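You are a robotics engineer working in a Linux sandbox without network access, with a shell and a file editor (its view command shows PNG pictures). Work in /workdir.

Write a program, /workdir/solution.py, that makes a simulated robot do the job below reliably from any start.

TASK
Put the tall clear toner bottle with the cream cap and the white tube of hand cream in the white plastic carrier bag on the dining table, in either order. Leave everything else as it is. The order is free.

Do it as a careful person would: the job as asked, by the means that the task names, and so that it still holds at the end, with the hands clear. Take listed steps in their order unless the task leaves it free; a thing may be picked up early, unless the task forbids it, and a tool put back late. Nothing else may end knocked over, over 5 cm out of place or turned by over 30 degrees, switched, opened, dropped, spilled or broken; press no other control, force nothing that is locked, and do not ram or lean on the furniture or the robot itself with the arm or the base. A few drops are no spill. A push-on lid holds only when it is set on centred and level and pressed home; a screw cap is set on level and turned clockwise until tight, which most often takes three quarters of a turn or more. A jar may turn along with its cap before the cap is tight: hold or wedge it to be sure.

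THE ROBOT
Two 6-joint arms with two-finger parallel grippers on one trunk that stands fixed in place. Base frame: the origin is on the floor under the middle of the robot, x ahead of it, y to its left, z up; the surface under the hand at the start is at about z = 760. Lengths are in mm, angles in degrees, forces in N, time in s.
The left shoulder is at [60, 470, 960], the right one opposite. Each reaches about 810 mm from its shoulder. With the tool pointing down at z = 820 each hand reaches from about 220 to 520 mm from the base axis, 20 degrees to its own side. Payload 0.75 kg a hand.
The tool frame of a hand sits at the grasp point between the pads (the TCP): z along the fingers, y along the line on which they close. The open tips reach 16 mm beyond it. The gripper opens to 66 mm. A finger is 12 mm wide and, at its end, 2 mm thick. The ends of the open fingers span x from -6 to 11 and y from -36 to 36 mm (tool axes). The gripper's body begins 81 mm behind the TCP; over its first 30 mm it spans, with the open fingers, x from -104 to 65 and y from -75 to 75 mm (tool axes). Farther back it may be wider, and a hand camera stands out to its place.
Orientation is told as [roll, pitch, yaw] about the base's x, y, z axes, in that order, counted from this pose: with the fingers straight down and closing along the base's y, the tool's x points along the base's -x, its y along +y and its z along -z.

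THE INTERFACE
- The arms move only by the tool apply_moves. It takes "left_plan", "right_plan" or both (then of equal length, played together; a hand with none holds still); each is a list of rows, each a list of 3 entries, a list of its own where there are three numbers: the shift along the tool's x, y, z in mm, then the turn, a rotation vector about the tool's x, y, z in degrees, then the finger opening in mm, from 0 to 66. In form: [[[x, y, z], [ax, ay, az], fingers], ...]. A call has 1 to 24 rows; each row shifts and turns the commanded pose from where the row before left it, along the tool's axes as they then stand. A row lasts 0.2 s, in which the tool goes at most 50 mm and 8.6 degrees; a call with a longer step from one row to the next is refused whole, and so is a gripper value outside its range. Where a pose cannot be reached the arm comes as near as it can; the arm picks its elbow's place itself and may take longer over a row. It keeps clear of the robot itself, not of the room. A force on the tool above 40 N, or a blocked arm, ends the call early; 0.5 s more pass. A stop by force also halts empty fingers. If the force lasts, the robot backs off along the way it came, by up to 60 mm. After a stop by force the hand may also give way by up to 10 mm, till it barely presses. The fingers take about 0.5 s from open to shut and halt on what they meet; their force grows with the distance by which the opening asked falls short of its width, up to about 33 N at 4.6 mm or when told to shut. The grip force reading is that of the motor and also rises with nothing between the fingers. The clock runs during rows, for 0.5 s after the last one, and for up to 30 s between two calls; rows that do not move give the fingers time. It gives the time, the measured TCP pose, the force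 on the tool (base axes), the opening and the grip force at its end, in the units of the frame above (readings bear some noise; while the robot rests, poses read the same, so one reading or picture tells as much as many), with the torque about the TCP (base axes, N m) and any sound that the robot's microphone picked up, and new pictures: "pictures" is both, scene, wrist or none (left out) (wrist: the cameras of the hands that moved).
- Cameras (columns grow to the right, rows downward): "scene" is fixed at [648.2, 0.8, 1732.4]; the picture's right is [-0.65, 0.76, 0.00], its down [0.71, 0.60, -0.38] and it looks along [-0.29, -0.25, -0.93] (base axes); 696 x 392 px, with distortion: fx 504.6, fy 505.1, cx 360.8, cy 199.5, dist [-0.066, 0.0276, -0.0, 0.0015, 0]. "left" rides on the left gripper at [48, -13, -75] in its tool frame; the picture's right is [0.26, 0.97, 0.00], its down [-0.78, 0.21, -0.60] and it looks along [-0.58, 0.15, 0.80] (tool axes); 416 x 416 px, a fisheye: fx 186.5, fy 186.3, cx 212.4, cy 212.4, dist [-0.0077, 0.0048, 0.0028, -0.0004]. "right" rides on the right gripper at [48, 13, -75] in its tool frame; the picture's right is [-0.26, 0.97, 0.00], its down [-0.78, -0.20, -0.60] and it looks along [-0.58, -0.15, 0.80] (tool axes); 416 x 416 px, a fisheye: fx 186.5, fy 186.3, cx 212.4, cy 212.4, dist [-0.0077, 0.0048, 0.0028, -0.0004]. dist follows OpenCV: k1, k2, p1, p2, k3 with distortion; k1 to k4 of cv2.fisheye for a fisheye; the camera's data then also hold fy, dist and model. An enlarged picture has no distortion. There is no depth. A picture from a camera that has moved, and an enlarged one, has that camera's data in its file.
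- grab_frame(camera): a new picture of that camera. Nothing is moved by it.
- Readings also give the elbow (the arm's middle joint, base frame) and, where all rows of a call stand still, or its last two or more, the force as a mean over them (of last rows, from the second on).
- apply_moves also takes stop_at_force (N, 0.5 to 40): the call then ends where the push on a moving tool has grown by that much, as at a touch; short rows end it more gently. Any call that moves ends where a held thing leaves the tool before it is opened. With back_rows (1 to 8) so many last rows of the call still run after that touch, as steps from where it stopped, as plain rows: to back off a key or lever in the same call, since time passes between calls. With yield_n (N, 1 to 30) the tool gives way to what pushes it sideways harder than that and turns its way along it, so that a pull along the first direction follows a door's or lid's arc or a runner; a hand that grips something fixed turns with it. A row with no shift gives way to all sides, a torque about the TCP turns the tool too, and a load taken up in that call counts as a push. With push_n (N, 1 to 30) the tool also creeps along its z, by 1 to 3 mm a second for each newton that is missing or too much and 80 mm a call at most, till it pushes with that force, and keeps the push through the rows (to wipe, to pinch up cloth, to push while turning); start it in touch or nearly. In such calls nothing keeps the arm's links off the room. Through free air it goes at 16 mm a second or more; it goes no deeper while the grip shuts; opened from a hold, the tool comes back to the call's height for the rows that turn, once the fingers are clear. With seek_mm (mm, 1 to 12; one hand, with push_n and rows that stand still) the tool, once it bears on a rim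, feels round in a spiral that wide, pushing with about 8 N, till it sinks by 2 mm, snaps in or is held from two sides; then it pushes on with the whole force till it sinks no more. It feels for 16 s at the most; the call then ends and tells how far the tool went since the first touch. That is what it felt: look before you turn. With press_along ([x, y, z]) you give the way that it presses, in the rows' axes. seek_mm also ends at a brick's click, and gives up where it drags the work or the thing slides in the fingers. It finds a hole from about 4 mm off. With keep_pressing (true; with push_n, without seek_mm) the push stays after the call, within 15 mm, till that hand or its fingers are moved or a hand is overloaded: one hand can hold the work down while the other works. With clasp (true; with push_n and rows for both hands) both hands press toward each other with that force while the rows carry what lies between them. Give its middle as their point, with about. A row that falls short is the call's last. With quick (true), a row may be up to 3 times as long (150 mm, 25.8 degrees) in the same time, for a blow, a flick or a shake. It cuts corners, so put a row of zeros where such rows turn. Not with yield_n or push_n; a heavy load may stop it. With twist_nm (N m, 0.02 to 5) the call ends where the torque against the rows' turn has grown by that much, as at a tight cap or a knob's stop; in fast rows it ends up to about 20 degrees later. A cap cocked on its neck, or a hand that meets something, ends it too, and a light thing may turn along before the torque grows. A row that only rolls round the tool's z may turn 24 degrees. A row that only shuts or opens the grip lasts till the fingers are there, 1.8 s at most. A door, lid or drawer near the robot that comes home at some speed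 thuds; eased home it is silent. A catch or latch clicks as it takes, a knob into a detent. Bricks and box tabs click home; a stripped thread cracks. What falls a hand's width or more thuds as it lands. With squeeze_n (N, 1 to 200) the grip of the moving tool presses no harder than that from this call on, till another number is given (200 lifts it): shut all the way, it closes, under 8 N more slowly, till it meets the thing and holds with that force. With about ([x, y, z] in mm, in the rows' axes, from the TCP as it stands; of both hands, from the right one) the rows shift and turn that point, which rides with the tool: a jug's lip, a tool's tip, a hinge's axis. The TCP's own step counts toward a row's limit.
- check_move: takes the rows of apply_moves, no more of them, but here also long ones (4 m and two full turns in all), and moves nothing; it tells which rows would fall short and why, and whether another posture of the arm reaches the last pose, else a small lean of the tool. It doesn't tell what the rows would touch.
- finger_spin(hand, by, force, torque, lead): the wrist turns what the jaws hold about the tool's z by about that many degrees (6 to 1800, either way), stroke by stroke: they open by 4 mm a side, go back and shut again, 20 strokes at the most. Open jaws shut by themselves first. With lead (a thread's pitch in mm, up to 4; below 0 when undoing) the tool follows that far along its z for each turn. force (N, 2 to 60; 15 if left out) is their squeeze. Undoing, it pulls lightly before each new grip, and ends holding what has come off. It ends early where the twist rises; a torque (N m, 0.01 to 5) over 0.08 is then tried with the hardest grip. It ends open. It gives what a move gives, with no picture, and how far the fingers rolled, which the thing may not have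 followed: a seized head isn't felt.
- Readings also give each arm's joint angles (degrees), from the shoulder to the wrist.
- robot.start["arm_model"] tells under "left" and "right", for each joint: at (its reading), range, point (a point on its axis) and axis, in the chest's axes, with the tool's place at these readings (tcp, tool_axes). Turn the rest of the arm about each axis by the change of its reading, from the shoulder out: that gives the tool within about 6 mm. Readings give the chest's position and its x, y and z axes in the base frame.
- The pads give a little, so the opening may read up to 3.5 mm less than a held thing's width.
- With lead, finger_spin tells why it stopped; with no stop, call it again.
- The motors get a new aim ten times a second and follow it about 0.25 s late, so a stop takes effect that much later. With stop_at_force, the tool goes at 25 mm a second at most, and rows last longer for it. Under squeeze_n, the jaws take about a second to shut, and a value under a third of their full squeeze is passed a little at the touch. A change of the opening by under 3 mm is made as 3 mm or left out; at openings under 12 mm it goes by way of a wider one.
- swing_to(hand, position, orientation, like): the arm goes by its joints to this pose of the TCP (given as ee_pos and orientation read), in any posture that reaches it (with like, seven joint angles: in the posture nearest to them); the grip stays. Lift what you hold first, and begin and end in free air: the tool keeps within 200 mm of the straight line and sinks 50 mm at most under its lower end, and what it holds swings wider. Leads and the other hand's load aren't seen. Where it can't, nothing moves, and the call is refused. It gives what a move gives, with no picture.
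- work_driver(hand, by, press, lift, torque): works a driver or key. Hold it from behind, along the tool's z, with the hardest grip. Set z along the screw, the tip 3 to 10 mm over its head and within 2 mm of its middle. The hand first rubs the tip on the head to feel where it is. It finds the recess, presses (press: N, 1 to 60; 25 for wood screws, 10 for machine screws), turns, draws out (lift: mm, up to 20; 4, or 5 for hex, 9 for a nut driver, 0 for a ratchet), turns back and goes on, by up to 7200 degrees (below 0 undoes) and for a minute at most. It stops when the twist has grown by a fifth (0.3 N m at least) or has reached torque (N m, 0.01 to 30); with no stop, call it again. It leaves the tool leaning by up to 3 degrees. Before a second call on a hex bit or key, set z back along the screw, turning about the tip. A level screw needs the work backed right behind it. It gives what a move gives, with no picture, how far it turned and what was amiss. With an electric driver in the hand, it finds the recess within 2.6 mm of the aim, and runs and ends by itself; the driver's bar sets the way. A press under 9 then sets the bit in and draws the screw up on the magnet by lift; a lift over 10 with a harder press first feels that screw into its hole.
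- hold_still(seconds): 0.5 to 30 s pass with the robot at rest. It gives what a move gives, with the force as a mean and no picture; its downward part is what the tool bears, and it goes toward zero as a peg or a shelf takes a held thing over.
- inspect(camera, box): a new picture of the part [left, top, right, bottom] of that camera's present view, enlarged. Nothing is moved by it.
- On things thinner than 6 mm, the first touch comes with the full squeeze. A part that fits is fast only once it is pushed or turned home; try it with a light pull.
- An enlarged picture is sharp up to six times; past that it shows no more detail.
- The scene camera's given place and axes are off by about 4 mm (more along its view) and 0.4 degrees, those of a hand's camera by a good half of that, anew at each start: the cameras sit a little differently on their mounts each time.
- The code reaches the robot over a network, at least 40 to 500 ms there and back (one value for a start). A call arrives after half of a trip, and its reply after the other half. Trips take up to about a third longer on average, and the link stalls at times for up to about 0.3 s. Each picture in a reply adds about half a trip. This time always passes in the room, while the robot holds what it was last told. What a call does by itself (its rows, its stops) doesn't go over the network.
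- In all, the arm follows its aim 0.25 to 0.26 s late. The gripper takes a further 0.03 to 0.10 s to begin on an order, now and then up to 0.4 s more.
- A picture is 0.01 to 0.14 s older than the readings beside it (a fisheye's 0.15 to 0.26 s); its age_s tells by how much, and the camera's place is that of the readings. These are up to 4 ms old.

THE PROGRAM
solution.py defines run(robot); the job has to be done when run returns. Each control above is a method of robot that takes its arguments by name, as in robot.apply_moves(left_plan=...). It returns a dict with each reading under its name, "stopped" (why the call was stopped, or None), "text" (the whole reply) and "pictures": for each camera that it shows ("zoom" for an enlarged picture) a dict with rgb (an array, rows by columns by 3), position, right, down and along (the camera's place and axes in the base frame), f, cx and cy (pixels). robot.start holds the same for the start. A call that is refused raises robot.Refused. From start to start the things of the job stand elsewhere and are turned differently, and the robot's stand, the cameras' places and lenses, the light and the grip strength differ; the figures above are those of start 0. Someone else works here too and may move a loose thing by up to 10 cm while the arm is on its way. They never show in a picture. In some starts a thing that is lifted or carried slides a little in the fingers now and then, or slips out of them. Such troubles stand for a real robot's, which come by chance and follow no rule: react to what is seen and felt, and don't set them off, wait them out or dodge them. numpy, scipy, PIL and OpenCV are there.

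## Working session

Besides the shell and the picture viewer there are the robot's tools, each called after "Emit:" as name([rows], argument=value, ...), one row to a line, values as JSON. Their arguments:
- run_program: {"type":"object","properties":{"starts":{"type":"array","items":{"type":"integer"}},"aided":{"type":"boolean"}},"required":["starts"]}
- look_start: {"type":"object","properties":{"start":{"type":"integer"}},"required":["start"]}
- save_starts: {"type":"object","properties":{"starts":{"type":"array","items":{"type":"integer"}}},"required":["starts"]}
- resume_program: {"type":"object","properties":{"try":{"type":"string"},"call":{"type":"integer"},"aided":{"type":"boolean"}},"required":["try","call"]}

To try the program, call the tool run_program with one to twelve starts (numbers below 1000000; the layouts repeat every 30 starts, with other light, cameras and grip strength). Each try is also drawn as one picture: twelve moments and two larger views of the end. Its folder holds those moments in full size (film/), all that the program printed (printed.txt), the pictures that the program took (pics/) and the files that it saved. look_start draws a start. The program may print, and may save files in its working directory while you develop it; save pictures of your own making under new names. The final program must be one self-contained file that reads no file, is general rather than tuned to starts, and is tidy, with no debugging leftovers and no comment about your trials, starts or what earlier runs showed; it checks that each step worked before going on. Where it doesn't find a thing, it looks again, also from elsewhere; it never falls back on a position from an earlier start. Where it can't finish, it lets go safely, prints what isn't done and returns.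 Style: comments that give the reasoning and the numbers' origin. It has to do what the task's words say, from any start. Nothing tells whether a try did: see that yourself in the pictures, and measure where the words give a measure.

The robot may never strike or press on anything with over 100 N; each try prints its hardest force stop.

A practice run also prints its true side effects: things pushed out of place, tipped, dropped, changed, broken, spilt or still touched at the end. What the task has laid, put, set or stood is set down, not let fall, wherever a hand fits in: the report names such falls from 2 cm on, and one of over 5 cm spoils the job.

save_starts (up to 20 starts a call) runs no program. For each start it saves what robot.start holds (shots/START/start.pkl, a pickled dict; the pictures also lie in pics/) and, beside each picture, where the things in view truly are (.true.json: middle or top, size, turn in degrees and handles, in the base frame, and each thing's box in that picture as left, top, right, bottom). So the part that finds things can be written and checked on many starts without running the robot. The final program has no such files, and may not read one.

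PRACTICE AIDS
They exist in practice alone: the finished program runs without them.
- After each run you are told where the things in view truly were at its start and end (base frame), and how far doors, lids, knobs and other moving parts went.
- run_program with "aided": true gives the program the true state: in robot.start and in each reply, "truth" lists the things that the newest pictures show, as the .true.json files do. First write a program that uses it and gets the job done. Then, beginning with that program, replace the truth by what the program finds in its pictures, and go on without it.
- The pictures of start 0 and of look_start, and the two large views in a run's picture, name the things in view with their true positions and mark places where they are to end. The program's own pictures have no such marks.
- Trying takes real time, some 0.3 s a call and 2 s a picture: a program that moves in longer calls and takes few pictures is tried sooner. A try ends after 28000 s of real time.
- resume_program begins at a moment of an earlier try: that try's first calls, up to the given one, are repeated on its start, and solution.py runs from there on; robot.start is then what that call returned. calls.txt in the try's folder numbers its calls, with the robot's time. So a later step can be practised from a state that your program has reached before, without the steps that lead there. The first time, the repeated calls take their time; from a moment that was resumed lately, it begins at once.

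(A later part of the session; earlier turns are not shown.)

```bash
cd /workdir; cat dev/p4_arm.py; cat dev/x_drop2.py; cat dev/x_log.py
```

```text
# ----------------------------------------------------------------------------------- arms

# Link lengths and joint ranges as robot.start["arm_model"] gives them with all joints at zero.
UPPER_ARM, FOREARM, WRIST_TO_TCP = np.array([59.5, 0, 300]), 300.0, 199.8
JOINT_LOW = np.array([-175, -104, 2, -175, -105, -175])
JOINT_HIGH = np.array([175, 70, 178, 175, 126, 175])
# The wrist reaches 606 mm from the shoulder.  Toward that the elbow's friction reads as ever
# more force on the tool, and would end a move at 40 N.
WRIST_REACH = 578.0
FINGERS_DOWN = turn(Y, 180)
FULL_OPENING = 66.0


class Interrupted(Exception):
    """A step did not work out; the situation has to be looked at afresh."""


def linkage(q):
    """The tool's pose from the shoulder for these joint angles."""
    elbow = turn(Z, q[0]) @ turn(Y, q[1]) @ shift(UPPER_ARM) @ turn(Y, q[2])
    wrist = elbow @ shift(0, 0, FOREARM) @ turn(Z, q[3]) @ turn(Y, q[4])
    return wrist @ turn(Z, q[5]) @ shift(0, 0, WRIST_TO_TCP)


class Arm:
    """One arm: its kinematics, and moves that make up for its misread and soft joints.

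    Poses are those of the scene camera's world; "read" ones are as the robot itself counts.
    """

    def __init__(self, robot, side):
        self.robot, self.side, self.reply = robot, side, robot.start
        model = robot.start["arm_model"][side]
        self.read_shoulder = np.add(model["point"][1], robot.start["chest position"])
        # The left arm counts its three rolling joints the other way round.
        roll = np.sign(model["axis"][0][2])
        self.signs = np.array([roll, 1, 1, roll, 1, roll])
        self.shoulder, self.offsets, self.sightings = self.read_shoulder, np.zeros(6), []
        self.opening = FULL_OPENING
        # Rows continue from the commanded pose, which no reading gives, so it is tracked here.
        self.aim = self.read_pose

    @property
    def read_pose(self):
        pose = shift(self.reply[self.side + "_ee_pos"])
        angles = self.reply[self.side + "_orientation"]
        pose[:3, :3] = Rotation.from_euler("xyz", angles, degrees=True).as_matrix()
        return pose @ FINGERS_DOWN

    @property
    def joints(self):
        return np.delete(self.reply[self.side + "_joint angles"], 2) * self.signs + self.offsets

    @property
    def pose(self):
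        return self.forward(self.joints)

    @property
    def width(self):
        return self.reply[self.side + "_gripper_width"]

    def forward(self, q):
        return shift(self.shoulder) @ linkage(q)

    def solve(self, pose, reach=WRIST_REACH):
        """Joint angles for a tool pose with the forearm rolled the least, or None."""
        wrist = pose[:3, 3] - WRIST_TO_TCP * pose[:3, 2] - self.shoulder
        span, upper = np.linalg.norm(wrist), np.linalg.norm(UPPER_ARM)
        # Nearer than 150 mm the hand would fold against the arm's own foot.
        if span > reach or np.hypot(wrist[0], wrist[1]) < 150:
            return None
        slope = np.degrees(np.arccos(wrist[2] / span))
        at_shoulder = np.degrees(np.arccos((upper**2 + span**2 - FOREARM**2) / (2 * upper * span)))
        at_wrist = np.degrees(np.arccos((FOREARM**2 + span**2 - upper**2) / (2 * FOREARM * span)))
        lean = slope - at_shoulder - heading(UPPER_ARM[[2, 0]])
        hand = (turn(Z, heading(wrist)) @ turn(Y, slope + at_wrist))[:3, :3].T @ pose[:3, :3]
        roll = (heading(hand[:, 2]) + 90) % 180 - 90
        hand = turn(Z, -roll)[:3, :3] @ hand
        pitch = heading(hand[[2, 0], 2])
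        q = np.array([heading(wrist), lean, slope + at_wrist - lean, roll, pitch,
                      heading(hand[1, [1, 0]])])
        # 6 degrees from each joint's end leave room for corrections.
        return q if np.all((q > JOINT_LOW + 6) & (q < JOINT_HIGH - 6)) else None

    def facing(self, point, tilt):
        """The tool at point, tilted from straight down away from the shoulder."""
        away = heading(point - self.shoulder)
        return shift(point) @ turn(Z, away) @ turn(Y, -tilt) @ FINGERS_DOWN

    def as_read(self, pose):
        """What the readings are when the tool is at this pose."""
        q = self.solve(pose, reach=605)
        q = self.joints if q is None else q
        return shift(self.read_shoulder) @ linkage(q - self.offsets) @ inverse(self.forward(q)) @ pose

    def look(self, tool_pose):
        """A picture from the hand's camera, placed as if the tool were at this pose."""
        data = self.robot.grab_frame(camera=self.side)["pictures"][self.side]
        return Picture(data, 1.8, tool_pose @ inverse(self.read_pose))

    def calibrate(self, shape, seen, known):
        """Learn the joints' offsets from where the hand saw a thing and where it is known to be.

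        A few degrees of forearm roll put a level hand up to 50 mm aside.  A shift of the
        shoulder takes up the scene camera's own error of 4 mm and 0.4 degrees.
        """
        self.sightings.append((self.joints - self.offsets, shape, inverse(self.pose) @ seen, known))
        # Pointing down in mid-reach, the tips read true to some millimetres.
        down = self.solve(self.facing(self.shoulder + [450, 0, -100], 0))

        def misfit(guess):
            offsets, moved = guess[:6], guess[6:]
            terms = [offsets / [2, 0.7, 0.7, 4, 1.5, 1.5], moved / [7, 7, 2],
                     (linkage(down + offsets) - linkage(down))[:3, 3] / 4]
            for q, thing, in_tool, place in self.sightings:
                pose = shift(self.read_shoulder + moved) @ linkage(q + offsets) @ in_tool
                error = in_tool[:3, :3] @ pose[:3, :3].T @ (middle(thing, pose) - middle(thing, place))
                # A picture gives bearings far better than distances and turns.
                terms += [error / [3, 3, 10],
                          turn_between(place, pose) / [3, 3, np.inf if thing.is_round else 4]]
            return np.concatenate(terms)

        best = least_squares(misfit, np.zeros(9), loss="soft_l1", f_scale=2).x
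        self.offsets, self.shoulder = best[:6], self.read_shoulder + best[6:]

    def send(self, aims, **options):
        """Command the tool through these read poses, a row each; False if a row fell short."""
        rows = [[(inverse(a) @ b)[:3, 3].tolist(), turn_between(a, b).tolist(), self.opening]
                for a, b in zip([self.aim] + aims, aims)]
        try:
            self.reply = self.robot.apply_moves(**{self.side + "_plan": rows}, **options)
        except self.robot.Refused as refusal:
            raise Interrupted(f"the {self.side} arm was refused a move: {refusal}") from refusal
        self.aim = aims[-1]
        if self.reply["stopped"]:
            self.aim = self.read_pose
            raise Interrupted(f"the {self.side} arm {self.reply['stopped']}")
        if "out of reach" in self.reply["text"]:
            self.hold_here()
            return False
        return True

    def hold_here(self):
        """Command the pose that the arm has, since a row that fell short leaves its aim unknown."""
        self.aim = self.read_pose
        with suppress(self.robot.Refused):
            self.reply = self.robot.swing_to(
                hand=self.side, position=self.reply[self.side + "_ee_pos"],
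                orientation=self.reply[self.side + "_orientation"], like=self.reply[self.side + "_joint angles"])

    def follow(self, way, step):
        """Go through these sets of joint angles; False if the arm fell short or its load slid."""
        aims, width = [], self.width
        for q in way:
            aim = shift(self.read_shoulder) @ linkage(q - self.offsets)
            aims += line(aims[-1] if aims else self.aim, aim, step)
            # A call that begins with a straight wrist tends to fall short, so none ends there.
            if len(aims) > 20 or (len(aims) > 10 and abs(q[4]) > 16) or q is way[-1]:
                whole = all(self.send(aims[i:i + 24]) for i in range(0, len(aims), 24))
                # Both things taper upward, so the fingers close in as one slides down.
                if not whole or width - self.width > 1.5:
                    return False
                aims = []
        return True

    def reach(self, pose, step=15, tolerance=3.0, tries=4):
        """Go straight to a pose, then aim beyond it by what the soft joints fall short."""
        goal = self.as_read(pose)
        for _ in range(tries):
            now = self.read_pose
            if distance(now, goal) < tolerance and np.linalg.norm(turn_between(now, goal)) < 3:
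                break
            aim = self.aim.copy()
            aim[:3, :3] = goal[:3, :3] @ now[:3, :3].T @ aim[:3, :3]
            aim[:3, 3] += goal[:3, 3] - now[:3, 3]
            # Sag and friction account for up to 40 mm; more would only press on something.
            aim = blend(goal, aim, min(1.0, 40 / max(distance(goal, aim), 1e-6)))
            while (np.linalg.norm(carry(aim, -WRIST_TO_TCP * Z) - self.read_shoulder) > 600
                   and distance(goal, aim) > 1):
                aim = blend(goal, aim, 0.7)
            self.send(line(self.aim, aim, step))
        if distance(self.read_pose, goal) > tolerance + 20:
            raise Interrupted(f"the {self.side} hand does not get where it is sent")

    def touch_down(self, height):
        """Go down in short steps, by about height, till the hand stays behind its command."""
        # Till the hand is seen to follow, friction alone may hold it back by 20 mm.
        free_lag = 20
        for _ in range(int(max(height, 0) / 5) + 14):
            before = self.read_pose[2, 3]
            self.send([raised(self.aim, -5)])
            lag = self.read_pose[2, 3] - self.aim[2, 3]
            if before - self.read_pose[2, 3] > 4:
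                free_lag = lag
            # The arm gives about 0.7 N a millimetre, so this is a press of 4 to 8 N.
            elif lag > free_lag + 6:
                return

    def set_fingers(self, opening, **options):
        self.opening = opening
        self.send([self.aim] * 3, **options)

# ===== injection: open the fingers during the first carry of a thing =====
def _hook(r, name, kw, who):
    job = STATE['job']; done = STATE.setdefault('dropped', set())
    if name == 'apply_moves' and who and who[-1] == 'carry_to' and job.load not in done:
        done.add(job.load); key = job.arm.side + '_plan'
        # tip it over from a low height, so that it lies somewhere near
        a = job.arm; p = a.aim
        d = turn(Z, np.random.default_rng(int(abs(r.start['left_ee_pos'][0]) * 10) + len(done)).uniform(-35, 35))[:3, :3] @ p[:3, 2] * [1, 1, 0]
        tip = shift(p[:3, 3] - 10 * Z) @ turn(np.cross(Z, d), 32) @ shift(-p[:3, 3]) @ p
        aims = line(p, tip, 30)
        rows = [[(inverse(x) @ y)[:3, 3].tolist(), turn_between(x, y).tolist(), 0] for x, y in zip([p] + aims, aims)]
        r.apply_moves(**{key: rows}); r.apply_moves(**{key: [[[0, 0, 0], [0, 0, 0], 66]] * 3})
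        back = [[(inverse(y) @ x)[:3, 3].tolist(), turn_between(y, x).tolist(), 66] for x, y in list(zip([p] + aims, aims))[::-1]]
        r.apply_moves(**{key: back + [[[0, 0, 0], [0, 0, 0], 0]] * 3}); say('INJECTED drop', job.load.name)
STATE['hook'] = _hook


# ===== development harness (not part of the final program) =====
import pickle, sys, time, traceback
np.set_printoptions(precision=1, suppress=True, linewidth=200)
LOG = {'fits': [], 'calls': []}; STATE = {'T': {}, 't': 0}
OUT = open('log.txt', 'w'); _print = print
def say(*a): _print(*a, file=OUT, flush=True)
def print(*a): _print(*a); say('SAYS', *a)
def tpose(sh):
    T = STATE['T']
    if sh is BAG: return shift(T['plastic carrier bag']['centre'][:2], 760) if 'plastic carrier bag' in T else None
    if sh.name not in T: return None
    t = T[sh.name]
    if sh.name == BOTTLE.name and 'toner bottle cap' in T:
        a = unit(np.array(T['toner bottle cap']['centre']) - t['centre']); return frame(np.array(t['centre']) - 99 * a, a, X if abs(a[0]) < .9 else Y)
    return shift(np.array(t['centre']) - sh.length / 2 * Z) @ turn(Z, t['yaw'])
def I(v): return '[' + ' '.join(str(int(round(x))) for x in v) + ']'
def brief():
    T = STATE['T']; out = ''
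    for n in ('toner bottle', 'hand cream tube', 'plastic carrier bag'):
        if n in T:
            s = f" {n[:3]}{I(T[n]['centre'])}" + (f"t{T[n]['tilt']}" if 'tilt' in T[n] else '')
            if STATE.get(n) != s: out += s
            STATE[n] = s
    return out
def stack(): return [f.name for f in traceback.extract_stack()[:-2] if f.name in dir(Job)]
class Spy:
    def __init__(s, robot): s.r = robot; s.start = robot.start; s.Refused = robot.Refused; s.n = 0
    def __getattr__(s, name):
        def call(**kw):
            if 'hook' in STATE: STATE['hook'](s.r, name, kw, stack())
            r = getattr(s.r, name)(**kw); s.n += 1
            STATE['T'].update({t['name']: t for t in r.get('truth', [])}); STATE['t'] = r.get('t', STATE['t'])
            who = stack()
            if name in ('apply_moves', 'swing_to'):
                h = kw.get('hand') or ('left' if 'left_plan' in kw else 'right'); a = getattr(STATE['job'], h); old = a.reply; a.reply = r
                odd = [l[:200] for l in r['text'].splitlines() if not l.startswith(('left_', 'right_', 'chest', 't:', 'right joints', 'left joints', 'stops so'))]
                say(f"#{s.n} t{r['t']:.0f} {'/'.join(w[:8] for w in who[-2:])} {h[0]}{len(kw[h + '_plan']) if name == 'apply_moves' else 'S'} w{a.width} {I(a.pose[:3, 3])} d{I((a.aim - a.read_pose)[:3, 3])} F{np.linalg.norm(r[h + '_wrist_force']):.0f}{brief()}", *odd)
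                LOG['calls'].append((s.n, who, h, a.joints - a.offsets, a.pose, a.width, dict(STATE['T']), r[h + '_wrist_force'])); a.reply = old
            return r
        return call
_fit = fit
def fit(picture, shape, guess, spread, **kw):
    score, pose = _fit(picture, shape, guess, spread, **kw)
    who = stack(); job = STATE['job']
    P = tpose(shape); msg = ''
    if who[-1] == 'check_grip':
        a = pose[:3, 2]; s0 = -pose[:3, 3] @ a
        msg = f"s {s0:.0f} off {I(pose[:3, 3] + s0 * a)} ang {np.degrees(np.arctan2(-a[2], -a[0])):.0f}"
        if P is not None: msg += f" err {I(middle(shape, job.arm.pose @ pose) - middle(shape, P))}"
    elif P is not None: msg = f"err {I(middle(shape, pose) - middle(shape, P))}"
    say(f"     fit {'/'.join(w[:8] for w in who[-2:])} {shape.name[:3]} {score:.2f} moved {I(middle(shape, pose) - middle(shape, guess))} {msg}" + (f" at {I(middle(shape, pose)[:2])} tint {picture.tint(shape, pose):.3f}" if 'search' in who else ''))
    d = dict(picture.data); d['position'] = picture.eye; d['right'], d['down'], d['along'] = picture.axes
    LOG['fits'].append((who, shape.name, d, guess, spread, kw, score, pose, dict(STATE['T']), job.arm and job.arm.pose, job.arm and job.arm.width))
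    return score, pose
def wrapm(cls, name, before=None, after=None):
    f = getattr(cls, name)
    def g(self, *a, **k):
        if before: before(self, *a)
        r = f(self, *a, **k)
        if after: after(self, *a)
        return r
    setattr(cls, name, g)
wrapm(Arm, 'calibrate', after=lambda self, *a: say('     cal', self.side, self.offsets, self.shoulder - self.read_shoulder))
wrapm(Job, '__init__', before=lambda self, robot: STATE.update(job=self))
def _pick(self, arm, shape, grip):
    tool = self.places[shape] @ grip
    say('PICK', arm.side, shape.name, I(self.places[shape][:3, 3]), 'standing' if is_standing(self.places[shape]) else 'LYING', 'angle %.0f' % np.degrees(np.arccos(-grip[2, 2])), 'h %.0f' % grip[2, 3], 'across %.0f' % np.degrees(np.arccos(abs(grip[0, 1]))), 'q', I(arm.solve(tool)), 'cost %.2f' % handling_cost(arm, tool, self.places_but(shape)))
wrapm(Job, 'pick', before=_pick)
def _bagshot(self):
    say('SURVEY', [(s.name[:3], I(carry(inverse(self.places[BAG]), middle(s, p)))) for s, p in self.places.items() if s is not BAG], 'bag', I(self.places[BAG][:3, 3]), 'yaw %.0f' % heading(self.places[BAG][:3, 0]), 'todo', [s.name[:3] for s in self.to_do])
    if len(self.to_do) < 2 or len(self.places) < 3:
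        p = self.enlarged(BAG, self.places[BAG], 10); LOG.setdefault('bags', []).append((p.data, self.scene.data, dict(self.places)[BAG], dict(STATE['T']), [s.name for s in self.to_do]))
wrapm(Job, 'survey', after=_bagshot)
_run = run
def run(robot):
    try: _run(Spy(robot))
    finally: pickle.dump(LOG, open('log.pkl', 'wb'))
```

```bash
cd /workdir; cat dev/p7_job.py
```

```text
# -------------------------------------------------------------------------------- the job

# Agreement that counts as seeing a thing.  Another thing's outline reaches about half of the
# full agreement and mere clutter a third; close to a given pose, clutter stays under a fifth.
CERTAIN, SURE, FAIR, LIKELY, FAINT = 0.7, 0.55, 0.4, 0.2, 0.12
# Both things are more cream-coloured than this; the cloth and the bag's creases are less so.
TINTED = 0.03
# Where the hands look for what the scene camera misses: the table before either shoulder.
LOOKOUTS = [("right", [560, -250, TABLE_Z]), ("right", [420, -50, TABLE_Z]), ("left", [420, 200, TABLE_Z])]
OVER_ALL = TABLE_Z + BOTTLE.length


def best_sighting(sightings):
    """The pose of the best fair match that has the things' colour, or None."""
    score, pose, _ = max((entry for entry in sightings if entry[2] > TINTED), key=first, default=(0, 0, 0))
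    return pose if score > FAIR else None


class Job:
    """What is known about the table, and the steps that change it."""

    def __init__(self, robot):
        self.robot = robot
        self.left, self.right = Arm(robot, "left"), Arm(robot, "right")
        self.scene = self.table = self.first_table = None
        self.places, self.last_seen = {}, {}
        self.to_do = list(THINGS)
        # The arm at work, the thing in its fingers, and that thing's pose in tool axes.
        self.arm = self.load = self.held = None
        # That pose and the opening as they were when the fingers shut.
        self.first_held = self.first_width = None
        # The poses, last first, by which that arm's hand gets out from among the things.
        self.way_out = []
        self.failed_grips, self.slips, self.detours = [], 0, 0

    def places_but(self, *shapes):
        return {other: pose for other, pose in self.places.items() if other not in shapes}

    def is_over_bag(self, point):
        return BAG.gaps(carry(inverse(self.places[BAG]), [point]) * [1, 1, 0])[0] < 0

    def is_in_bag(self, shape):
        laid = shape not in self.to_do
        if shape not in self.places:
            # What was slid under the rim and shows nowhere else is hidden by the film.
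            return laid
        x, y, _ = carry(inverse(self.places[BAG]), middle(shape, self.places[shape]))
        outside = max(MOUTH_X[0] - x, x - MOUTH_X[1], abs(y) - MOUTH_Y)
        # A laid thing may reach well under the rim.  Of things that fell, the tube can drop into
        # the mouth, but the bottle would only lie across it.
        return outside < 45 if laid else shape is TUBE and outside < 0

    # ----- finding things

    def look_down(self):
        self.scene = Picture(self.robot.grab_frame(camera="scene")["pictures"]["scene"], grain=0.7)

    def enlarged(self, shape, pose, margin):
        """A close view of a thing from the scene camera, with margin mm round it."""
        pixels = self.scene.project(carry(pose, shape.skin()))
        margin *= self.scene.pixels_per_mm(pose[:3, 3])
        low = np.clip(pixels.min(0) - margin, 0, self.scene.size - 20)
        high = np.clip(pixels.max(0) + margin, low + 20, self.scene.size)
        reply = self.robot.inspect(camera="scene", box=[int(v) for v in (*low, *high)])
        return Picture(reply["pictures"]["zoom"], grain=1.5)

    def find_bag(self, picture):
        def refined(guess, bonus=0.0):
            score, pose = fit(picture, BAG, guess, [12, 12, 0, 0, 0, 4], draws=3000)
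            return score + bonus, pose

        # The bag's middle is at least 130 mm from its edge, and may be seen askew.
        table = Table(picture)
        spots = table.cells[table.within(200, table.bare) & ~table.within(70, table.bare)]
        results = [refined(guess) for guess in candidates(picture, BAG, BAG.standing(), spots, 4, 3)]
        if BAG in self.last_seen:
            # A load changes the outline a little, which must not make the bag seem turned.
            results.append(refined(self.last_seen[BAG], bonus=0.1))
        score, pose = max(results, key=first, default=(0, None))
        if score > FAIR:
            self.places[BAG] = pose

    def likely_spots(self, shape):
        """Once a thing has been seen, it can only be there or where the table has changed."""
        mask = self.table.suspect.copy()
        if shape in self.last_seen:
            away = np.linalg.norm((self.table.cells - self.last_seen[shape][:3, 3])[..., :2], axis=2)
            mask &= self.table.covered_since(self.first_table) | (away < 25)
        spots = self.table.cells[mask]
        for other, pose in self.places.items():
            spots = spots[other.gaps(carry(inverse(pose), spots)) > (0 if other is BAG else 25)]
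        return spots

    def sightings(self, shape, picture, postures):
        """(agreement, pose, tint) for the likeliest of these postures on the table, one by one."""
        # Lying postures are 8 degrees apart, which takes more slack at the thing's ends.
        slack = 2.5 if is_standing(postures[0]) else 4
        for guess in candidates(picture, shape, postures, self.likely_spots(shape), slack, 5):
            close = self.enlarged(shape, guess, 35) if picture is self.scene else picture
            score, pose = fit(close, shape, guess, [6, 6, 0, 0, 0, spin(shape, guess, 10)], draws=3000)
            yield score, pose, close.tint(shape, pose)

    def find_upright(self, shape, picture):
        for score, pose, tint in self.sightings(shape, picture, shape.standing()):
            if score > (SURE if tint > TINTED else CERTAIN):
                return pose
        return None

    def find_anyhow(self, shape, picture):
        return best_sighting([*self.sightings(shape, picture, shape.standing()),
                              *self.sightings(shape, picture, shape.lying())])

    def find_on_bag(self, shape, picture):
        bag = self.places[BAG]
        close = (self.enlarged(BAG, bag, 10) if picture is self.scene else picture).creams()
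        spots = self.table.cells.reshape(-1, 3)
        spots = spots[BAG.gaps(carry(inverse(bag), spots)) < 0]
        fits = [fit(close, shape, guess, [6, 6, 4, 0, 0, 8], draws=2000)
                for guess in candidates(close, shape, shape.lying(), spots, 3, 4)]
        return best_sighting((score, pose, close.tint(shape, pose)) for score, pose in fits
                             if clearance(middle(shape, pose)[None], self.places_but(BAG)) > 0)

    def search(self, picture):
        """Look in a picture for the things that are still missing, first where they should be."""
        laid = [shape for shape in THINGS if shape not in self.to_do]
        for find, shapes in ((self.find_upright, self.to_do), (self.find_on_bag, laid),
                             (self.find_anyhow, self.to_do + laid), (self.find_on_bag, self.to_do)):
            for shape in shapes:
                pose = None if shape in self.places else find(shape, picture)
                if pose is not None:
                    self.places[shape] = pose

    def views(self):
        """Pictures of the table: the scene camera's, then the hands' from several places."""
        yield self.scene
        for side, spot in LOOKOUTS:
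            arm = getattr(self, side)
            self.travel(arm, viewpoint(arm, np.array(spot), (10, 20, 30, 40)), floor=OVER_ALL)
            picture = arm.look(arm.pose)
            self.park(arm)
            yield picture

    def survey(self):
        """Get the arms out of the way, find everything afresh, and judge what is left to do."""
        for arm in (self.left, self.right):
            self.park(arm)
        self.look_down()
        self.table = Table(self.scene)
        self.first_table = self.first_table or self.table
        self.last_seen.update(self.places)
        self.places = {}
        for picture in self.views():
            if BAG not in self.places:
                self.find_bag(picture)
            if BAG in self.places:
                self.search(picture)
                if all(shape in self.places for shape in self.to_do):
                    break
        if BAG not in self.places:
            raise Interrupted("the bag is not to be seen")
        self.to_do = [shape for shape in THINGS if not self.is_in_bag(shape)]

    # ----- keeping an eye on them

    def confirm_place(self, shape):
        """Whether the scene camera sees a thing where it was; the arm may be hiding it."""
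        known = self.places[shape]
        close, least = self.enlarged(shape, known, 110), FAIR if shape is BAG else SURE
        stayed = fit(close, shape, known, [3, 3, 0, 0, 0, spin(shape, known, 2)], draws=500)[0]
        # Someone may have moved it by up to 100 mm.
        score, pose = fit(close, shape, known, [45, 45, 0, 0, 0, spin(shape, known, 15)])
        if score > max(least, stayed + 0.1) and distance(pose, known) > 10:
            self.places[shape] = pose
            raise Interrupted(f"the {shape.name} has been moved")
        return stayed > least

    def sight(self, arm, shape, pose, error, least):
        """(agreement, pose) from the hand's camera for a thing within about error mm of pose."""
        picture = arm.look(arm.pose)
        if shape is not BAG and self.is_over_bag(middle(shape, pose)):
            picture = picture.creams()
        score, seen = fit(picture, shape, pose, [error, error, error / 3, 2.5, 2.5, spin(shape, pose, 4)])
        if score < least:
            raise Interrupted(f"the {arm.side} hand does not see the {shape.name} where it was")
        return score, seen

    def calibrate_on(self, arm, shape, error):
        """Check with both cameras that a thing is in its place, and learn the arm's errors from it."""
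        known = self.places[shape]
        score, seen = self.sight(arm, shape, known, error, FAINT if self.confirm_place(shape) else LIKELY)
        in_tool = inverse(arm.pose) @ seen
        arm.calibrate(shape, seen, known)
        return score, arm.pose @ in_tool

    def take_bearings(self, arm, shape, tilts):
        """Calibrate an arm from above, where its errors can't yet knock anything over."""
        self.travel(arm, viewpoint(arm, middle(shape, self.places[shape]), tilts))
        self.calibrate_on(arm, shape, 20)

    def check_grip(self):
        """Measure how the thing sits in the fingers now, and whether it still does."""
        shape, width, picture = self.load, self.arm.width, self.arm.look(np.eye(4))
        if shape is BOTTLE:
            model, picture, guesses = HELD_BOTTLE, picture.creams(grain=4), [self.held]
        else:
            # A tube may have turned flat between the pads.
            model, guesses = shape, [self.held, frame(self.held[:3, 3], self.held[:3, 2], X)]
        before, results = grip_height(self.held), []
        for guess, slid in product(guesses, np.arange(0, max(1, shape.length - before), 20)):
            score, held = fit(picture, model, guess @ shift(0, 0, -slid),
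                              [8, 1.5, 6, 1 if shape.is_round else 8, 8, 1.5], pivot=np.zeros(3), draws=3000)
            results.append((score - 0.03 * bool(slid) - shape.misfit(grip_height(held), width) / 100, held))
        score, held = max(results, key=first)
        slid = grip_height(held) - before
        # The pads give by 3.5 mm, so fingers that read shut may still have the tube's crimp.
        by_crimp = shape is TUBE and score > FAIR and grip_height(held) < shape.length + 8
        if width < 3 and not by_crimp:
            self.load = None
            raise Interrupted(f"the {shape.name} is not in the fingers")
        # Things slide down in the fingers, never up; a match that says so by far is a false one.
        if (score > FAINT and slid > -12) or shape.misfit(before, width) > 3:
            self.held = held @ shift(0, 0, min(0, slid))

    def has_slipped(self):
        """Whether the load has moved by twice what the measurement is good for: 5 mm, 6 degrees."""
        slid = grip_height(self.held) - grip_height(self.first_held)
        swung = np.degrees(np.arccos(min(1, self.held[:3, 2] @ self.first_held[:3, 2])))
        # The fingers also close in on a tube that merely turns, so only the bottle's width tells.
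        closed = self.first_width - self.arm.width if self.load.is_round else 0
        # What keeps slipping a little is taken as it is in the end, and not gripped for ever.
        return max(slid / 10, swung / 12, closed / 2) > max(1, self.slips / 2)

    # ----- moving

    def travel(self, arm, goal, **options):
        for _ in range(3):
            if arm.follow(route(arm, goal, [], self.places, **options), 42):
                return
        raise Interrupted(f"the {arm.side} arm keeps falling short")

    def carry_to(self, goal):
        """Take the load to goal(), which is asked anew whenever the grip has been measured."""
        for _ in range(6):
            load = [carry(self.held, self.load.skin())]
            arrived = self.arm.follow(route(self.arm, goal(), load, self.places), 30)
            self.check_grip()
            if arrived:
                return
        raise Interrupted(f"the {self.arm.side} arm does not get there with the {self.load.name}")

    def park(self, arm):
        """Beside its own shoulder an arm hides nothing from the scene camera."""
        goal = arm.facing(arm.shoulder + [240, 90 * np.sign(arm.shoulder[1]), 140], 0)
        if distance(arm.pose, goal) > 60:
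            self.travel(arm, goal, floor=OVER_ALL)

    def withdraw(self):
        while self.way_out:
            self.arm.reach(self.way_out.pop(), tolerance=10, tries=2)

    def approach(self, arm, shape, grip):
        """Bring the open fingers round a thing, steering by the hand's camera; gives its pose."""
        if arm is self.right and not arm.sightings:
            self.take_bearings(arm, BAG, (10, 20, 30, 40))
        known = self.places[shape]
        self.take_bearings(arm, shape, (50, 40, 30, 20, 10) if is_standing(known) else (10, 20, 30, 40))
        for other in self.places_but(shape, BAG).keys() & self.to_do:
            self.confirm_place(other)
        self.travel(arm, backed(known @ grip, BACK_OFF))
        score, seen = self.calibrate_on(arm, shape, 10)
        for back in (BACK_OFF - 20, 45, 0):
            # The hand's camera tells best where the thing is, the scene camera how it is turned.
            pose = shift(carry(seen, grip[:3, 3]) - carry(known, grip[:3, 3])) @ known
            if distance(pose, known) > 30:
                raise Interrupted(f"the {shape.name} has been moved")
            self.way_out = [backed(pose @ grip, BACK_OFF)]
            arm.reach(backed(pose @ grip, back))
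            if back:
                # The view changes little from step to step, so half the agreement means it is gone.
                score, seen = self.sight(arm, shape, pose, 6, max(FAINT, score / 2))
        return pose

    def pick(self, arm, shape, grip):
        self.arm = arm
        self.failed_grips.append(self.places[shape] @ grip)
        if arm.opening < FULL_OPENING:
            arm.set_fingers(FULL_OPENING)
        pose = self.approach(arm, shape, grip)
        arm.set_fingers(0, squeeze_n=SQUEEZE)
        if arm.width < 15:
            self.let_go(FULL_OPENING, self.way_out)
            raise Interrupted(f"the fingers have missed the {shape.name}")
        self.failed_grips.pop()
        self.load, self.first_width = shape, arm.width
        self.held = self.first_held = centred(inverse(arm.pose) @ pose)
        self.last_seen[shape] = self.places.pop(shape)
        self.way_out = [raised(pose @ grip, 40)]
        self.withdraw()
        self.check_grip()
        self.insist_on_grip()

    def insist_on_grip(self):
        """A thing that has slipped is gripped anew; but over the bag, into it is the shorter way."""
        if self.has_slipped() and not self.is_over_bag(self.arm.pose[:3, 3]):
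            self.slips += 1
            raise Interrupted(f"the {self.load.name} has slipped in the fingers")

    def let_go(self, opening, way_out):
        self.load, self.way_out = None, way_out
        self.arm.set_fingers(opening)
        self.withdraw()

    def free_spot(self, arm, shape, held, near, reluctance):
        """A spot, or None, where this arm can stand a thing and the right hand can get both.

        Going reluctance mm farther from near counts as much as one unit of awkwardness.
        """
        others = self.places_but(shape)
        spots = self.table.free(70)
        best = np.inf, None
        for way, spot in sorted(zip(np.linalg.norm(spots - near, axis=1) / reluctance, spots), key=first):
            if way > best[0]:
                break
            cost, tool = best_stand(arm, held, spot, others)
            if cost + way < best[0] and clearance(carry(tool @ held, shape.skin()), others) > 60:
                cost += laying_cost(self.right, shape, tool @ held, others)
                if shape is TUBE and BOTTLE in self.to_do and BOTTLE in others:
                    then = {BAG: others[BAG], TUBE: tool @ held}
                    cost += min(4, laying_cost(self.right, BOTTLE, others[BOTTLE], then))
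                best = min(best, (cost + way, spot), key=first)
        return best[1]

    def stand(self, spot):
        self.carry_to(lambda: raised(best_stand(self.arm, self.held, spot, self.places)[1], 60))
        self.set_down(spot)

    def set_down(self, spot):
        """Stand the held thing on a spot just below it, feeling for the table."""
        arm = self.arm
        tool = tool_for(self.held, spot, Z, arm.pose[:3, 2])
        for height in (55, 20):
            if height < (arm.pose @ self.held)[2, 3] - TABLE_Z or height == 20:
                # Should it hang lower than it seems, it merely meets the table sooner.
                with suppress(Interrupted):
                    arm.reach(raised(tool, height), step=10, tolerance=6, tries=3)
        self.lower_and_let_go()

    def lay_down(self, tool):
        self.carry_to(lambda: raised(tool, 50))
        self.lower_and_let_go()

    def lower_and_let_go(self):
        arm, shape = self.arm, self.load
        # A stop by force on the way down is a touch as well.
        with suppress(Interrupted):
            arm.touch_down(carry(arm.pose @ self.held, shape.skin())[:, 2].min() - TABLE_Z)
        self.places[shape] = arm.pose @ self.held
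        self.let_go(FULL_OPENING, [backed(arm.pose, by) for by in (BACK_OFF, 45)])

    def plan_laying(self):
        self.insist_on_grip()
        return laying_poses(self.arm, self.load, self.held, self.places[BAG])

    def lay_in_bag(self):
        arm, shape = self.arm, self.load
        self.carry_to(lambda: self.plan_laying()[0])
        self.confirm_place(BAG)
        *stations, last = self.plan_laying()
        for pose in stations:
            arm.reach(pose, tolerance=5, tries=3)
            self.way_out.append(pose)
        # The foot is under the rim now; the next survey judges whether it has stayed there.
        self.to_do.remove(shape)
        # If it comes to rest on film or on the other thing before it is flat, it is set down too.
        with suppress(Interrupted):
            arm.reach(last, tolerance=5, tries=2)
        # A rising arm first draws in by 6 mm, and its lower tip would drag the bag along.
        outward = unit((arm.pose[:3, 3] - arm.shoulder) * [1, 1, 0])
        self.let_go(min(self.first_width + 14, FULL_OPENING),
                    [backed(arm.pose, 110), backed(arm.pose, 50), shift(7 * outward + 22 * Z) @ arm.pose])

    # ----- deciding

    def grip_on(self, arm, shape, grips):
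        pose = self.places[shape]
        best = best_grip(arm, shape, pose, self.places_but(shape), grips, self.failed_grips)
        if best[1] is None and not is_standing(pose):
            # To get what has fallen on or against the bag, the hand may brush the film.
            best = best_grip(arm, shape, pose, self.places_but(shape, BAG), grips, self.failed_grips)
        return best

    def holds_on(self, shape, grips):
        """(arm, grip) for each arm that has one of these grips on a thing, the better first."""
        options = [(*self.grip_on(arm, shape, grips), arm) for arm in (self.left, self.right)]
        return [(arm, grip) for _, grip, arm in sorted(options, key=first) if grip is not None]

    def bag_it(self, shape):
        grip = self.grip_on(self.right, shape, proper_grips(shape, self.places[shape], LAYING_ANGLE))[1]
        if grip is not None:
            self.pick(self.right, shape, grip)
            self.lay_in_bag()
        return grip is not None

    def move_along(self, shape):
        """Stand a thing where the right hand can get it, and where it is not in the way."""
        pose = self.places[shape]
        for arm, grip in self.holds_on(shape, proper_grips(shape, pose)):
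            spot = self.free_spot(arm, shape, inverse(grip), pose[:3, 3], 500)
            if spot is not None:
                self.pick(arm, shape, grip)
                self.stand(spot)
                return True
        return False

    def turn_round(self, shape):
        """Pinch a fallen thing any way at all, and lay it where the right hand can get it."""
        pose, others = self.places[shape], self.places_but(shape)
        centre = np.append(middle(shape, pose)[:2], TABLE_Z)
        for arm, grip in [] if is_standing(pose) else self.holds_on(shape, shape.pinches):
            best = np.inf, None
            for spot, yaw in product(self.table.free(70), range(-180, 180, 20)):
                laid = shift(spot) @ turn(Z, yaw) @ shift(-centre) @ pose
                cost = handling_cost(arm, laid @ grip, others) + abs(yaw) / 180 + np.linalg.norm(spot - centre) / 150
                if cost < best[0] and clearance(carry(laid, shape.skin()), others) > 40:
                    best = min(best, (cost + laying_cost(self.right, shape, laid, others), laid), key=first)
            if best[1] is not None:
                self.pick(arm, shape, grip)
                self.lay_down(best[1] @ grip)
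                return True
        return False

    def step(self):
        """Take the next thing to the bag, or else make that possible."""
        shapes = [shape for shape in self.to_do if shape in self.places]
        if not shapes:
            raise Interrupted(f"the {self.to_do[0].name} is not to be seen")
        if self.bag_it(shapes[0]) or self.move_along(shapes[0]) or self.turn_round(shapes[0]):
            return
        # The other thing may be in the way.  If moving it aside twice is no help, it goes first.
        self.detours += 1
        if not any(self.detours > 2 and self.bag_it(other) or self.move_along(other) for other in shapes[1:]):
            raise Interrupted(f"no hand has a clear grip on the {shapes[0].name}")

    def recover(self):
        """After an interruption, get the hand out and stand what it holds on the table."""
        self.withdraw()
        if not self.load:
            return
        self.check_grip()
        pose, origin = self.arm.pose @ self.held, self.last_seen[self.load]
        below = np.append(pose[:2, 3], TABLE_Z)
        if np.linalg.norm((pose - origin)[:2, 3]) < 30 and is_standing(pose) == is_standing(origin):
            # It is still over its own place, and goes back there.
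            return self.set_down(below) if is_standing(pose) else self.lower_and_let_go()
        # Its hold is doubtful, so the way is kept short.
        spot = self.free_spot(self.arm, self.load, self.held, below, 60)
        return self.lower_and_let_go() if spot is None else self.stand(spot)

    def finish(self):
        """Set down whatever is still held, and get both hands clear."""
        with suppress(Interrupted):
            self.withdraw()
        with suppress(Interrupted):
            if self.load:
                self.lower_and_let_go()
        for arm in (self.left, self.right):
            with suppress(Interrupted):
                self.park(arm)


def run(robot):
    job = Job(robot)
    # Five rounds do at the worst when all goes well; the rest are for mishaps.
    for _ in range(14):
        try:
            job.recover()
            job.survey()
            if not job.to_do:
                break
            job.step()
        except Interrupted as reason:
            print(f"Looking again, because {reason}.")
    job.finish()
    for shape in THINGS:
        print(f"The {shape.name} is {'NOT ' if shape in job.to_do else ''}in the bag.")
```

```bash
cd /workdir; cat dev/p1_geometry.py dev/p5_plan.py dev/p6_bag.py; bash tmp/lg.sh 028_start335 140 182
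```

```text
"""Put the toner bottle and the tube of hand cream into the carrier bag.

The bag lies slumped on the table, and its mouth is shorter than either thing.  Each thing is
therefore gripped from the side, slid foot first under the rim and laid flat on the bag's floor.
Only the right hand reaches the bag; what it cannot grip is first moved along the table.

Lengths are in mm and angles in degrees; a pose is a 4 x 4 matrix in the base frame.
"""
from contextlib import suppress
from itertools import product

import cv2
import numpy as np
from scipy.ndimage import distance_transform_edt
from scipy.optimize import least_squares
from scipy.spatial import cKDTree
from scipy.spatial.transform import Rotation

TABLE_Z = 760.0
X, Y, Z = np.eye(3)


# ---------------------------------------------------------------------------------- poses

def shift(*offset):
    pose = np.eye(4)
    pose[:3, 3] = np.hstack(offset)
    return pose


def turn(axis, degrees):
    pose = np.eye(4)
    pose[:3, :3] = cv2.Rodrigues(unit(axis) * np.radians(degrees))[0]
    return pose


def unit(vector):
    return np.asarray(vector, float) / np.linalg.norm(vector)


def inverse(pose):
    return np.linalg.inv(pose)


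def carry(pose, points):
    return np.asarray(points) @ pose[:3, :3].T + pose[:3, 3]


def heading(vector):
    return np.degrees(np.arctan2(vector[1], vector[0]))


def wrap(degrees):
    return (degrees + 180) % 360 - 180


def turn_between(a, b):
    """Rotation vector in degrees that takes pose a to pose b, in the axes of a."""
    return Rotation.from_matrix(a[:3, :3].T @ b[:3, :3]).as_rotvec(degrees=True)


def distance(a, b):
    return np.linalg.norm(a[:3, 3] - b[:3, 3])


def blend(a, b, share):
    """The pose that share of the way from a to b, on a straight line and turning evenly."""
    pose = a.copy()
    pose[:3, :3] = a[:3, :3] @ cv2.Rodrigues(np.radians(turn_between(a, b)) * share)[0]
    pose[:3, 3] += share * (b[:3, 3] - a[:3, 3])
    return pose


def line(a, b, step):
    """The poses after a up to b, at most step mm and step / 4 degrees (8 at most) apart."""
    angle = np.linalg.norm(turn_between(a, b))
    count = int(max(distance(a, b) / step, angle / min(step / 4, 8))) + 1
    return [blend(a, b, (i + 1) / count) for i in range(count)]


def backed(pose, by):
    return pose @ shift(0, 0, -by)


def raised(pose, by):
    return shift(0, 0, by) @ pose


def frame(origin, z_axis, x_hint):
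    """The pose with this z axis whose x axis comes nearest to x_hint."""
    z_axis = unit(z_axis)
    y_axis = unit(np.cross(z_axis, x_hint))
    pose = shift(origin)
    pose[:3, :3] = np.column_stack([np.cross(y_axis, z_axis), y_axis, z_axis])
    return pose


# ------------------------------------------------------------------------------- planning

def box_points(x_range, y_range, z_range, spacing=25):
    axes = [np.linspace(a, b, int((b - a) / spacing) + 2) for a, b in (x_range, y_range, z_range)]
    return np.stack(np.meshgrid(*axes), -1).reshape(-1, 3)


# The open hand in tool axes: tips, finger frames, camera, body and wrist.
HAND = np.vstack([box_points((-6, 11), (-36, 36), (-5, 16)),
                  box_points((-12, 18), (-55, 55), (-40, -25)),
                  box_points((-20, 25), (-75, 75), (-70, -55)),
                  box_points((35, 62), (-26, 26), (-81, -63)),
                  box_points((-45, 65), (-75, 75), (-130, -81)),
                  box_points((-104, -45), (-35, 35), (-160, -81)),
                  box_points((-40, 40), (-40, 40), (-240, -150), 40)])
# The robot's own base plate ends at x = 180 and lies 127 mm under the shoulders.
PLATE_EDGE, PLATE_Z = 180.0, 833.0
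# From this far back along the fingers, their tips are 50 mm clear of either thing.
BACK_OFF = 90.0
# Gripped at less than this angle to its axis, a thing would bring the hand down on the bag.
LAYING_ANGLE = 60


def clearance(points, places):
    """Least distance of the points from the base plate and from the things at their places."""
    gaps = [shape.gaps(carry(inverse(pose), points)).min() for shape, pose in places.items()]
    return min(gaps + [np.maximum(points[:, 0] - PLATE_EDGE, points[:, 2] - PLATE_Z).min()])


def posture_cost(arm, poses):
    """How awkward these poses in a row are for the arm; infinite where it can't follow them."""
    joints = [arm.solve(pose) for pose in poses]
    if any(q is None for q in joints):
        return np.inf
    joints = np.array(joints)
    bend, roll, pitch = joints[:, 2], np.abs(joints[:, 3]), joints[:, 4] * np.sign(joints[0, 4])
    # With the wrist almost straight, any turn out of the arm's plane spins the forearm.
    if pitch.min() < 8 or np.any((pitch < 20) & (roll > 10)) or np.abs(np.diff(joints, axis=0)).max() > 60:
        return np.inf
    return roll.max() / 60 + max(0, 22 - pitch.min()) / 20 + max(0, 65 - bend.min()) / 30


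def handling_cost(arm, tool, others):
    """The cost of coming to a tool pose along the fingers and leaving it upward, or back."""
    way = [backed(tool, BACK_OFF), backed(tool, BACK_OFF / 2), tool, raised(tool, 40)]
    cost = posture_cost(arm, way)
    if cost == np.inf or carry(tool, HAND)[:, 2].min() < TABLE_Z:
        return np.inf
    gap = min(clearance(carry(stage, HAND), others) for stage in way)
    return cost + max(0, 35 - gap) / 12 if gap > 8 else np.inf


def proper_grips(shape, pose, least_angle=0):
    """The grips by which a thing can be stood up, or with LAYING_ANGLE, be laid in the bag."""
    angle, height = shape.grips[0]
    # A lying thing can also be taken from about straight above, which needs the least room;
    # 6 mm higher up, so that the hand's body clears the table if it has to be stood up again.
    from_above = [] if is_standing(pose) else [(angle + 12, height + 6)]
    return [grip for grip in from_above + shape.grips if grip[0] >= least_angle]


def best_grip(arm, shape, pose, others, grips, failed=()):
    """The cost and the tool's pose in the thing's axes for the best of these grips that is clear."""
    best = np.inf, None
    for angle, height in grips:
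        spot = carry(pose, [0, 0, height])
        if is_standing(pose):
            base, sides = frame(spot, Z, spot - arm.shoulder), range(-120, 121, 15)
        else:
            base, sides = frame(spot, pose[:3, 2], -Z), range(-40, 41, 10)
        for side in sides:
            tool = base @ turn(Z, side) @ turn(Y, -angle) @ FINGERS_DOWN @ shift(0, 0, 3)
            # On a lying thing the tips have to stay over the table.
            short = max(0, TABLE_Z + 3 - carry(tool, HAND)[:, 2].min())
            if short > 12:
                continue
            tool = raised(tool, short)
            cost = handling_cost(arm, tool, others) + abs(shape.grips[0][0] - angle) / 45
            cost += 0 if is_standing(pose) else abs(side) / 30
            # Taken by its flat faces, a tube is a wedge that works its way out of the fingers.
            cost += 0 if shape.is_round else 0.6 * (tool[:3, 1] @ pose[:3, 1])**2
            # Where a try has failed, another way in is better.
            cost += sum(distance(backed(tool, BACK_OFF), backed(other, BACK_OFF)) < 30 for other in failed)
            if cost < best[0]:
                best = cost, inverse(pose) @ tool
    return best


def laying_cost(arm, shape, pose, others):
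    """The cost of gripping a thing at this pose so that it can be laid in the bag."""
    return best_grip(arm, shape, pose, others, proper_grips(shape, pose, LAYING_ANGLE))[0]


def tool_for(held, foot, axis, fingers):
    """The tool pose that puts a held thing's foot and axis so, the fingers as near as can be."""
    return frame(foot, axis, fingers) @ inverse(frame(held[:3, 3], held[:3, 2], Z))


def best_stand(arm, held, spot, others):
    """The cost and the tool pose for standing a held thing on a spot."""
    tools = [tool_for(held, spot, Z, carry(turn(Z, side), spot - arm.shoulder))
             for side in range(-60, 61, 15)]
    return min(((handling_cost(arm, tool, others), tool) for tool in tools), key=first)


def first(entry):
    return entry[0]


def route(arm, goal, load, places, floor=TABLE_Z):
    """Joint angles on a way to goal that keeps the hand and its load (in tool axes) clear."""
    def lifted(pose, by):
        # Higher up the arm reaches less far, so the pose is drawn toward the shoulder.
        inward = unit((arm.shoulder - pose[:3, 3]) * [1, 1, 0])
        for pull in range(0, 150, 15):
            q = arm.solve(shift(pull * inward) @ raised(pose, by), reach=565)
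            if q is not None:
                return q
        return None

    points = np.vstack([HAND, *load])
    start, end = arm.pose, arm.solve(goal, reach=595)
    best = np.inf, None
    for rise_start, rise_end in sorted(product((0, 60, 120, 180, 240), repeat=2), key=sum):
        effort = (rise_start + rise_end) / 50
        stops = [arm.joints] + [lifted(pose, rise) for pose, rise in
                                ((start, rise_start), (goal, rise_end)) if rise] + [end]
        if best[0] <= effort or any(q is None for q in stops):
            continue
        # Moving the joints evenly keeps every pose on the way within reach.
        way = [q for a, b in zip(stops, stops[1:])
               for q in np.linspace(a, b, int(np.abs(b - a).max() / 4) + 2)[1:]]
        too_near = too_low = 0
        for pose in map(arm.forward, way):
            placed = carry(pose, points)
            offsets = [(pose - other)[:3, 3] for other in (start, goal)]
            # The ends of the way may be tight and low; elsewhere 55 mm cover the arm's sag.
            margin = min(55, *(np.linalg.norm(offset) / 3 for offset in offsets))
            aside = min(np.linalg.norm(offset[:2]) for offset in offsets)
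            too_near = max(too_near, margin - clearance(placed, places))
            too_low = max(too_low, min(floor + 55 - placed[:, 2].min(), aside))
        best = min(best, (effort + 3 * too_near + too_low, way), key=first)
    if best[1] is None:
        raise Interrupted(f"the {arm.side} arm has no way to its next pose")
    return best[1]


def viewpoint(arm, point, tilts):
    """A pose over all the things with the fingers pointing at a spot, at one of these tilts."""
    for tilt, away in product(tilts, (280, 320, 360, 420, 500)):
        pose = backed(arm.facing(point, tilt), away)
        if pose[2, 3] > TABLE_Z + BOTTLE.length + 65 and arm.solve(pose, reach=560) is not None:
            return pose
    raise Interrupted(f"the {arm.side} arm has nowhere to look from")


# -------------------------------------------------------------------------------- the bag

# The mouth's extent in the bag's axes.
MOUTH_X, MOUTH_Y = (-120, 15), 62
# A lane: a point in the mouth and the heading in which the foot is slid in.
LANES = {BOTTLE: ((-42, 0), 100), TUBE: ((-76, 0), 100)}
# Stations on a lane: how far along it the foot is, how high, and the thing's slant.
STATIONS = {BOTTLE: [(15, 150, 40), (25, 44, 40), (70, 38, 30), (108, 34, 22), (130, 31, 14), (130, 27, 1)],
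            TUBE: [(15, 140, 35), (25, 46, 35), (55, 42, 25), (82, 38, 14), (85, 23, 1)]}


def laying_poses(arm, shape, held, bag):
    """Tool poses that slide a thing, held at that pose in tool axes, into the bag."""
    # Swung by over 45 degrees from square to the fingers, it would take the hand into the table.
    if not -0.7 < held[2, 2] < 0.2:
        raise Interrupted(f"the {shape.name} has swung round in the fingers")
    point, way = LANES[shape]
    lane = bag @ shift(point, 0) @ turn(Z, way)
    ahead, side = lane[:3, 0], lane[:3, 1] * np.sign(lane[:3, 1] @ (lane[:3, 3] - arm.shoulder))
    # The hand stays as upright as its reach allows, so that the fingers keep off the rim.
    for lean in np.radians(range(0, 46, 3)):
        poses = [tool_for(held, carry(lane, [along, 0, height]),
                          Z * np.sin(np.radians(slant)) - ahead * np.cos(np.radians(slant)),
                          side * np.sin(lean) - Z * np.cos(lean))
                 for along, height, slant in STATIONS[shape]]
        # A thing that sits deep in the fingers would have their tips go into the table.
        tips = np.array([[0, -25, 16], [0, 25, 16]])
        poses = [raised(pose, max(0, TABLE_Z - carry(pose, tips)[:, 2].min())) for pose in poses]
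        if posture_cost(arm, poses) < np.inf:
            return poses
    raise Interrupted(f"the {shape.name} can't be laid in the bag as it is held")
#142 t240 approach/travel r11 w65.9 [379 -7 891] d[-84 -111 147] F15
#143 t242 approach/travel r3 w65.9 [387 8 838] d[-8 -7 60] F16
     fit calibrat/confirm_ han 0.89 moved [0 0 0] err [-6 -4 0]
     fit calibrat/confirm_ han 0.89 moved [0 0 0] err [-6 -4 0]
     fit calibrat/sight han 0.47 moved [2 5 2] err [-3 2 2]
     cal right [-0.3 -0.1 -0.2 -0.8  0.  -0.3] [-10.3  -0.5   0.4]
#146 t244 pick/approach r3 w65.9 [400 36 843] d[-12 -21 4] F16
     fit approach/sight han 0.48 moved [3 0 0] err [-1 0 1]
#148 t245 pick/approach r2 w65.9 [414 56 834] d[-13 -14 17] F16
     fit approach/sight han 0.49 moved [1 -1 0] err [-1 -1 1]
#150 t247 pick/approach r3 w65.9 [438 88 817] d[-22 -29 25] F20
#151 t248 bag_it/pick r3 w30.4 [439 89 817] d[3 3 9] F10 han[439 86 830]t0
#152 t250 pick/withdraw r3 w31.0 [439 86 830] d[4 7 -3] F18 han[439 83 830]t1
#153 t251 pick/withdraw r2 w28.5 [439 89 856] d[3 2 11] F21 han[440 87 856]t2
     fit pick/check_gr han 0.39 moved [11 0 -1] s 67 off [3 0 -8] ang 21 err [-6 -4 3]
INJECTED drop hand cream tube
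#155 t261 lay_in_b/carry_to r11 w5.4 [496 -18 908] d[-52 111 -14] F21 han[449 -23 866]t35
     fit carry_to/check_gr han 0.13 moved [0 -4 9] s 129 off [2 2 -4] ang 25 err [32 20 -14]
SAYS Looking again, because the hand cream tube has slipped in the fingers.
     fit recover/check_gr han 0.16 moved [-6 -4 -4] s 123 off [0 0 1] ang 19 err [35 15 -9]
#158 t267 stand/carry_to r16 w5.4 [463 -20 934] d[50 15 7] F15 han[444 -28 871]t10
#159 t268 stand/carry_to r1 w5.4 [460 -16 932] d[21 14 19] F15 han[444 -27 869]t8
     fit carry_to/check_gr han 0.15 moved [-13 -1 -8] s 115 off [-1 -2 2] ang 13 err [29 15 20]
#161 t271 stand/set_down r8 w5.4 [481 4 903] d[-2 -4 46] F9 han[449 -18 853]t21
#162 t272 stand/set_down r1 w5.4 [481 1 901] d[17 16 26] F20 han[448 -21 850]t21
#163 t273 stand/set_down r1 w5.4 [479 -4 907] d[17 16 26] F21 han[447 -24 855]t20
#164 t274 set_down/lower_an r1 w5.4 [479 -4 907] d[15 15 34] F8 han[448 -24 856]t20
#165 t274 set_down/lower_an r1 w5.4 [480 -3 910] d[15 14 27] F4 han[448 -23 857]t20
#166 t275 set_down/lower_an r1 w5.4 [480 -2 912] d[15 14 19] F14 han[449 -22 859]t19
#167 t276 set_down/lower_an r1 w5.4 [482 0 910] d[13 12 16] F16 han[451 -20 858]t19
#168 t277 set_down/lower_an r1 w5.4 [483 1 906] d[12 11 15] F15 han[452 -19 853]t19
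#169 t278 set_down/lower_an r1 w5.4 [484 2 901] d[11 10 16] F16 han[453 -18 848]t19
#170 t278 set_down/lower_an r1 w5.4 [485 3 897] d[9 9 15] F17 han[455 -17 844]t19
#171 t279 set_down/lower_an r1 w5.4 [487 4 893] d[8 7 14] F16 han[456 -16 839]t19
#172 t280 set_down/lower_an r1 w5.4 [487 5 888] d[7 7 13] F17 han[457 -15 835]t19
#173 t281 set_down/lower_an r1 w5.4 [490 7 886] d[5 5 11] F17 han[459 -13 833]t19
#174 t282 set_down/lower_an r1 w5.4 [492 8 884] d[3 3 7] F16 han[461 -12 832]t20
#175 t283 lower_an/let_go r3 w65.9 [492 8 881] d[3 4 5] F14 han[446 -11 832]t10
#176 t285 let_go/withdraw r4 w65.9 [463 -27 867] d[32 39 19] F15 han[431 -27 832]t10
#177 t286 let_go/withdraw r2 w65.9 [454 -30 890] d[11 10 12] F18 han[437 -16 830]t0
#178 t287 let_go/withdraw r3 w65.9 [428 -56 895] d[36 40 37] F18
#179 t288 let_go/withdraw r1 w65.9 [430 -57 912] d[13 13 35] F7
#180 t292 park/travel r19 w65.9 [458 -278 997] d[-14 231 -50] F15
#181 t295 park/travel r11 w65.9 [399 -493 936] d[103 247 133] F13
#182 t297 park/travel r9 w65.9 [255 -586 910] d[177 120 158] F14
     fit find_upr/sighting han 0.78 moved [2 1 0] err [-5 -3 0] at [432 -19] tint 0.066
     fit search/find_on_ ton 0.82 moved [3 0 2] err [-6 -2 2] at [638 -250] tint 0.085
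     fit search/find_on_ ton 0.53 moved [-2 -1 0] err [-6 -2 0] at [638 -251] tint 0.086
     fit search/find_on_ ton 0.45 moved [0 2 -1] err [6 41 -1] at [650 -208] tint 0.080
     fit search/find_on_ ton 0.41 moved [1 4 1] err [8 47 1] at [651 -201] tint 0.079
SURVEY [('han', '[-254 177 70]'), ('ton', '[-29 -36 26]')] bag [670 -217 760] yaw -5 todo ['han']
PICK right hand cream tube [432 -19 760] standing angle 70 h 57 across 89 q [50 43 105 0 -38 0] cost 0.00
```

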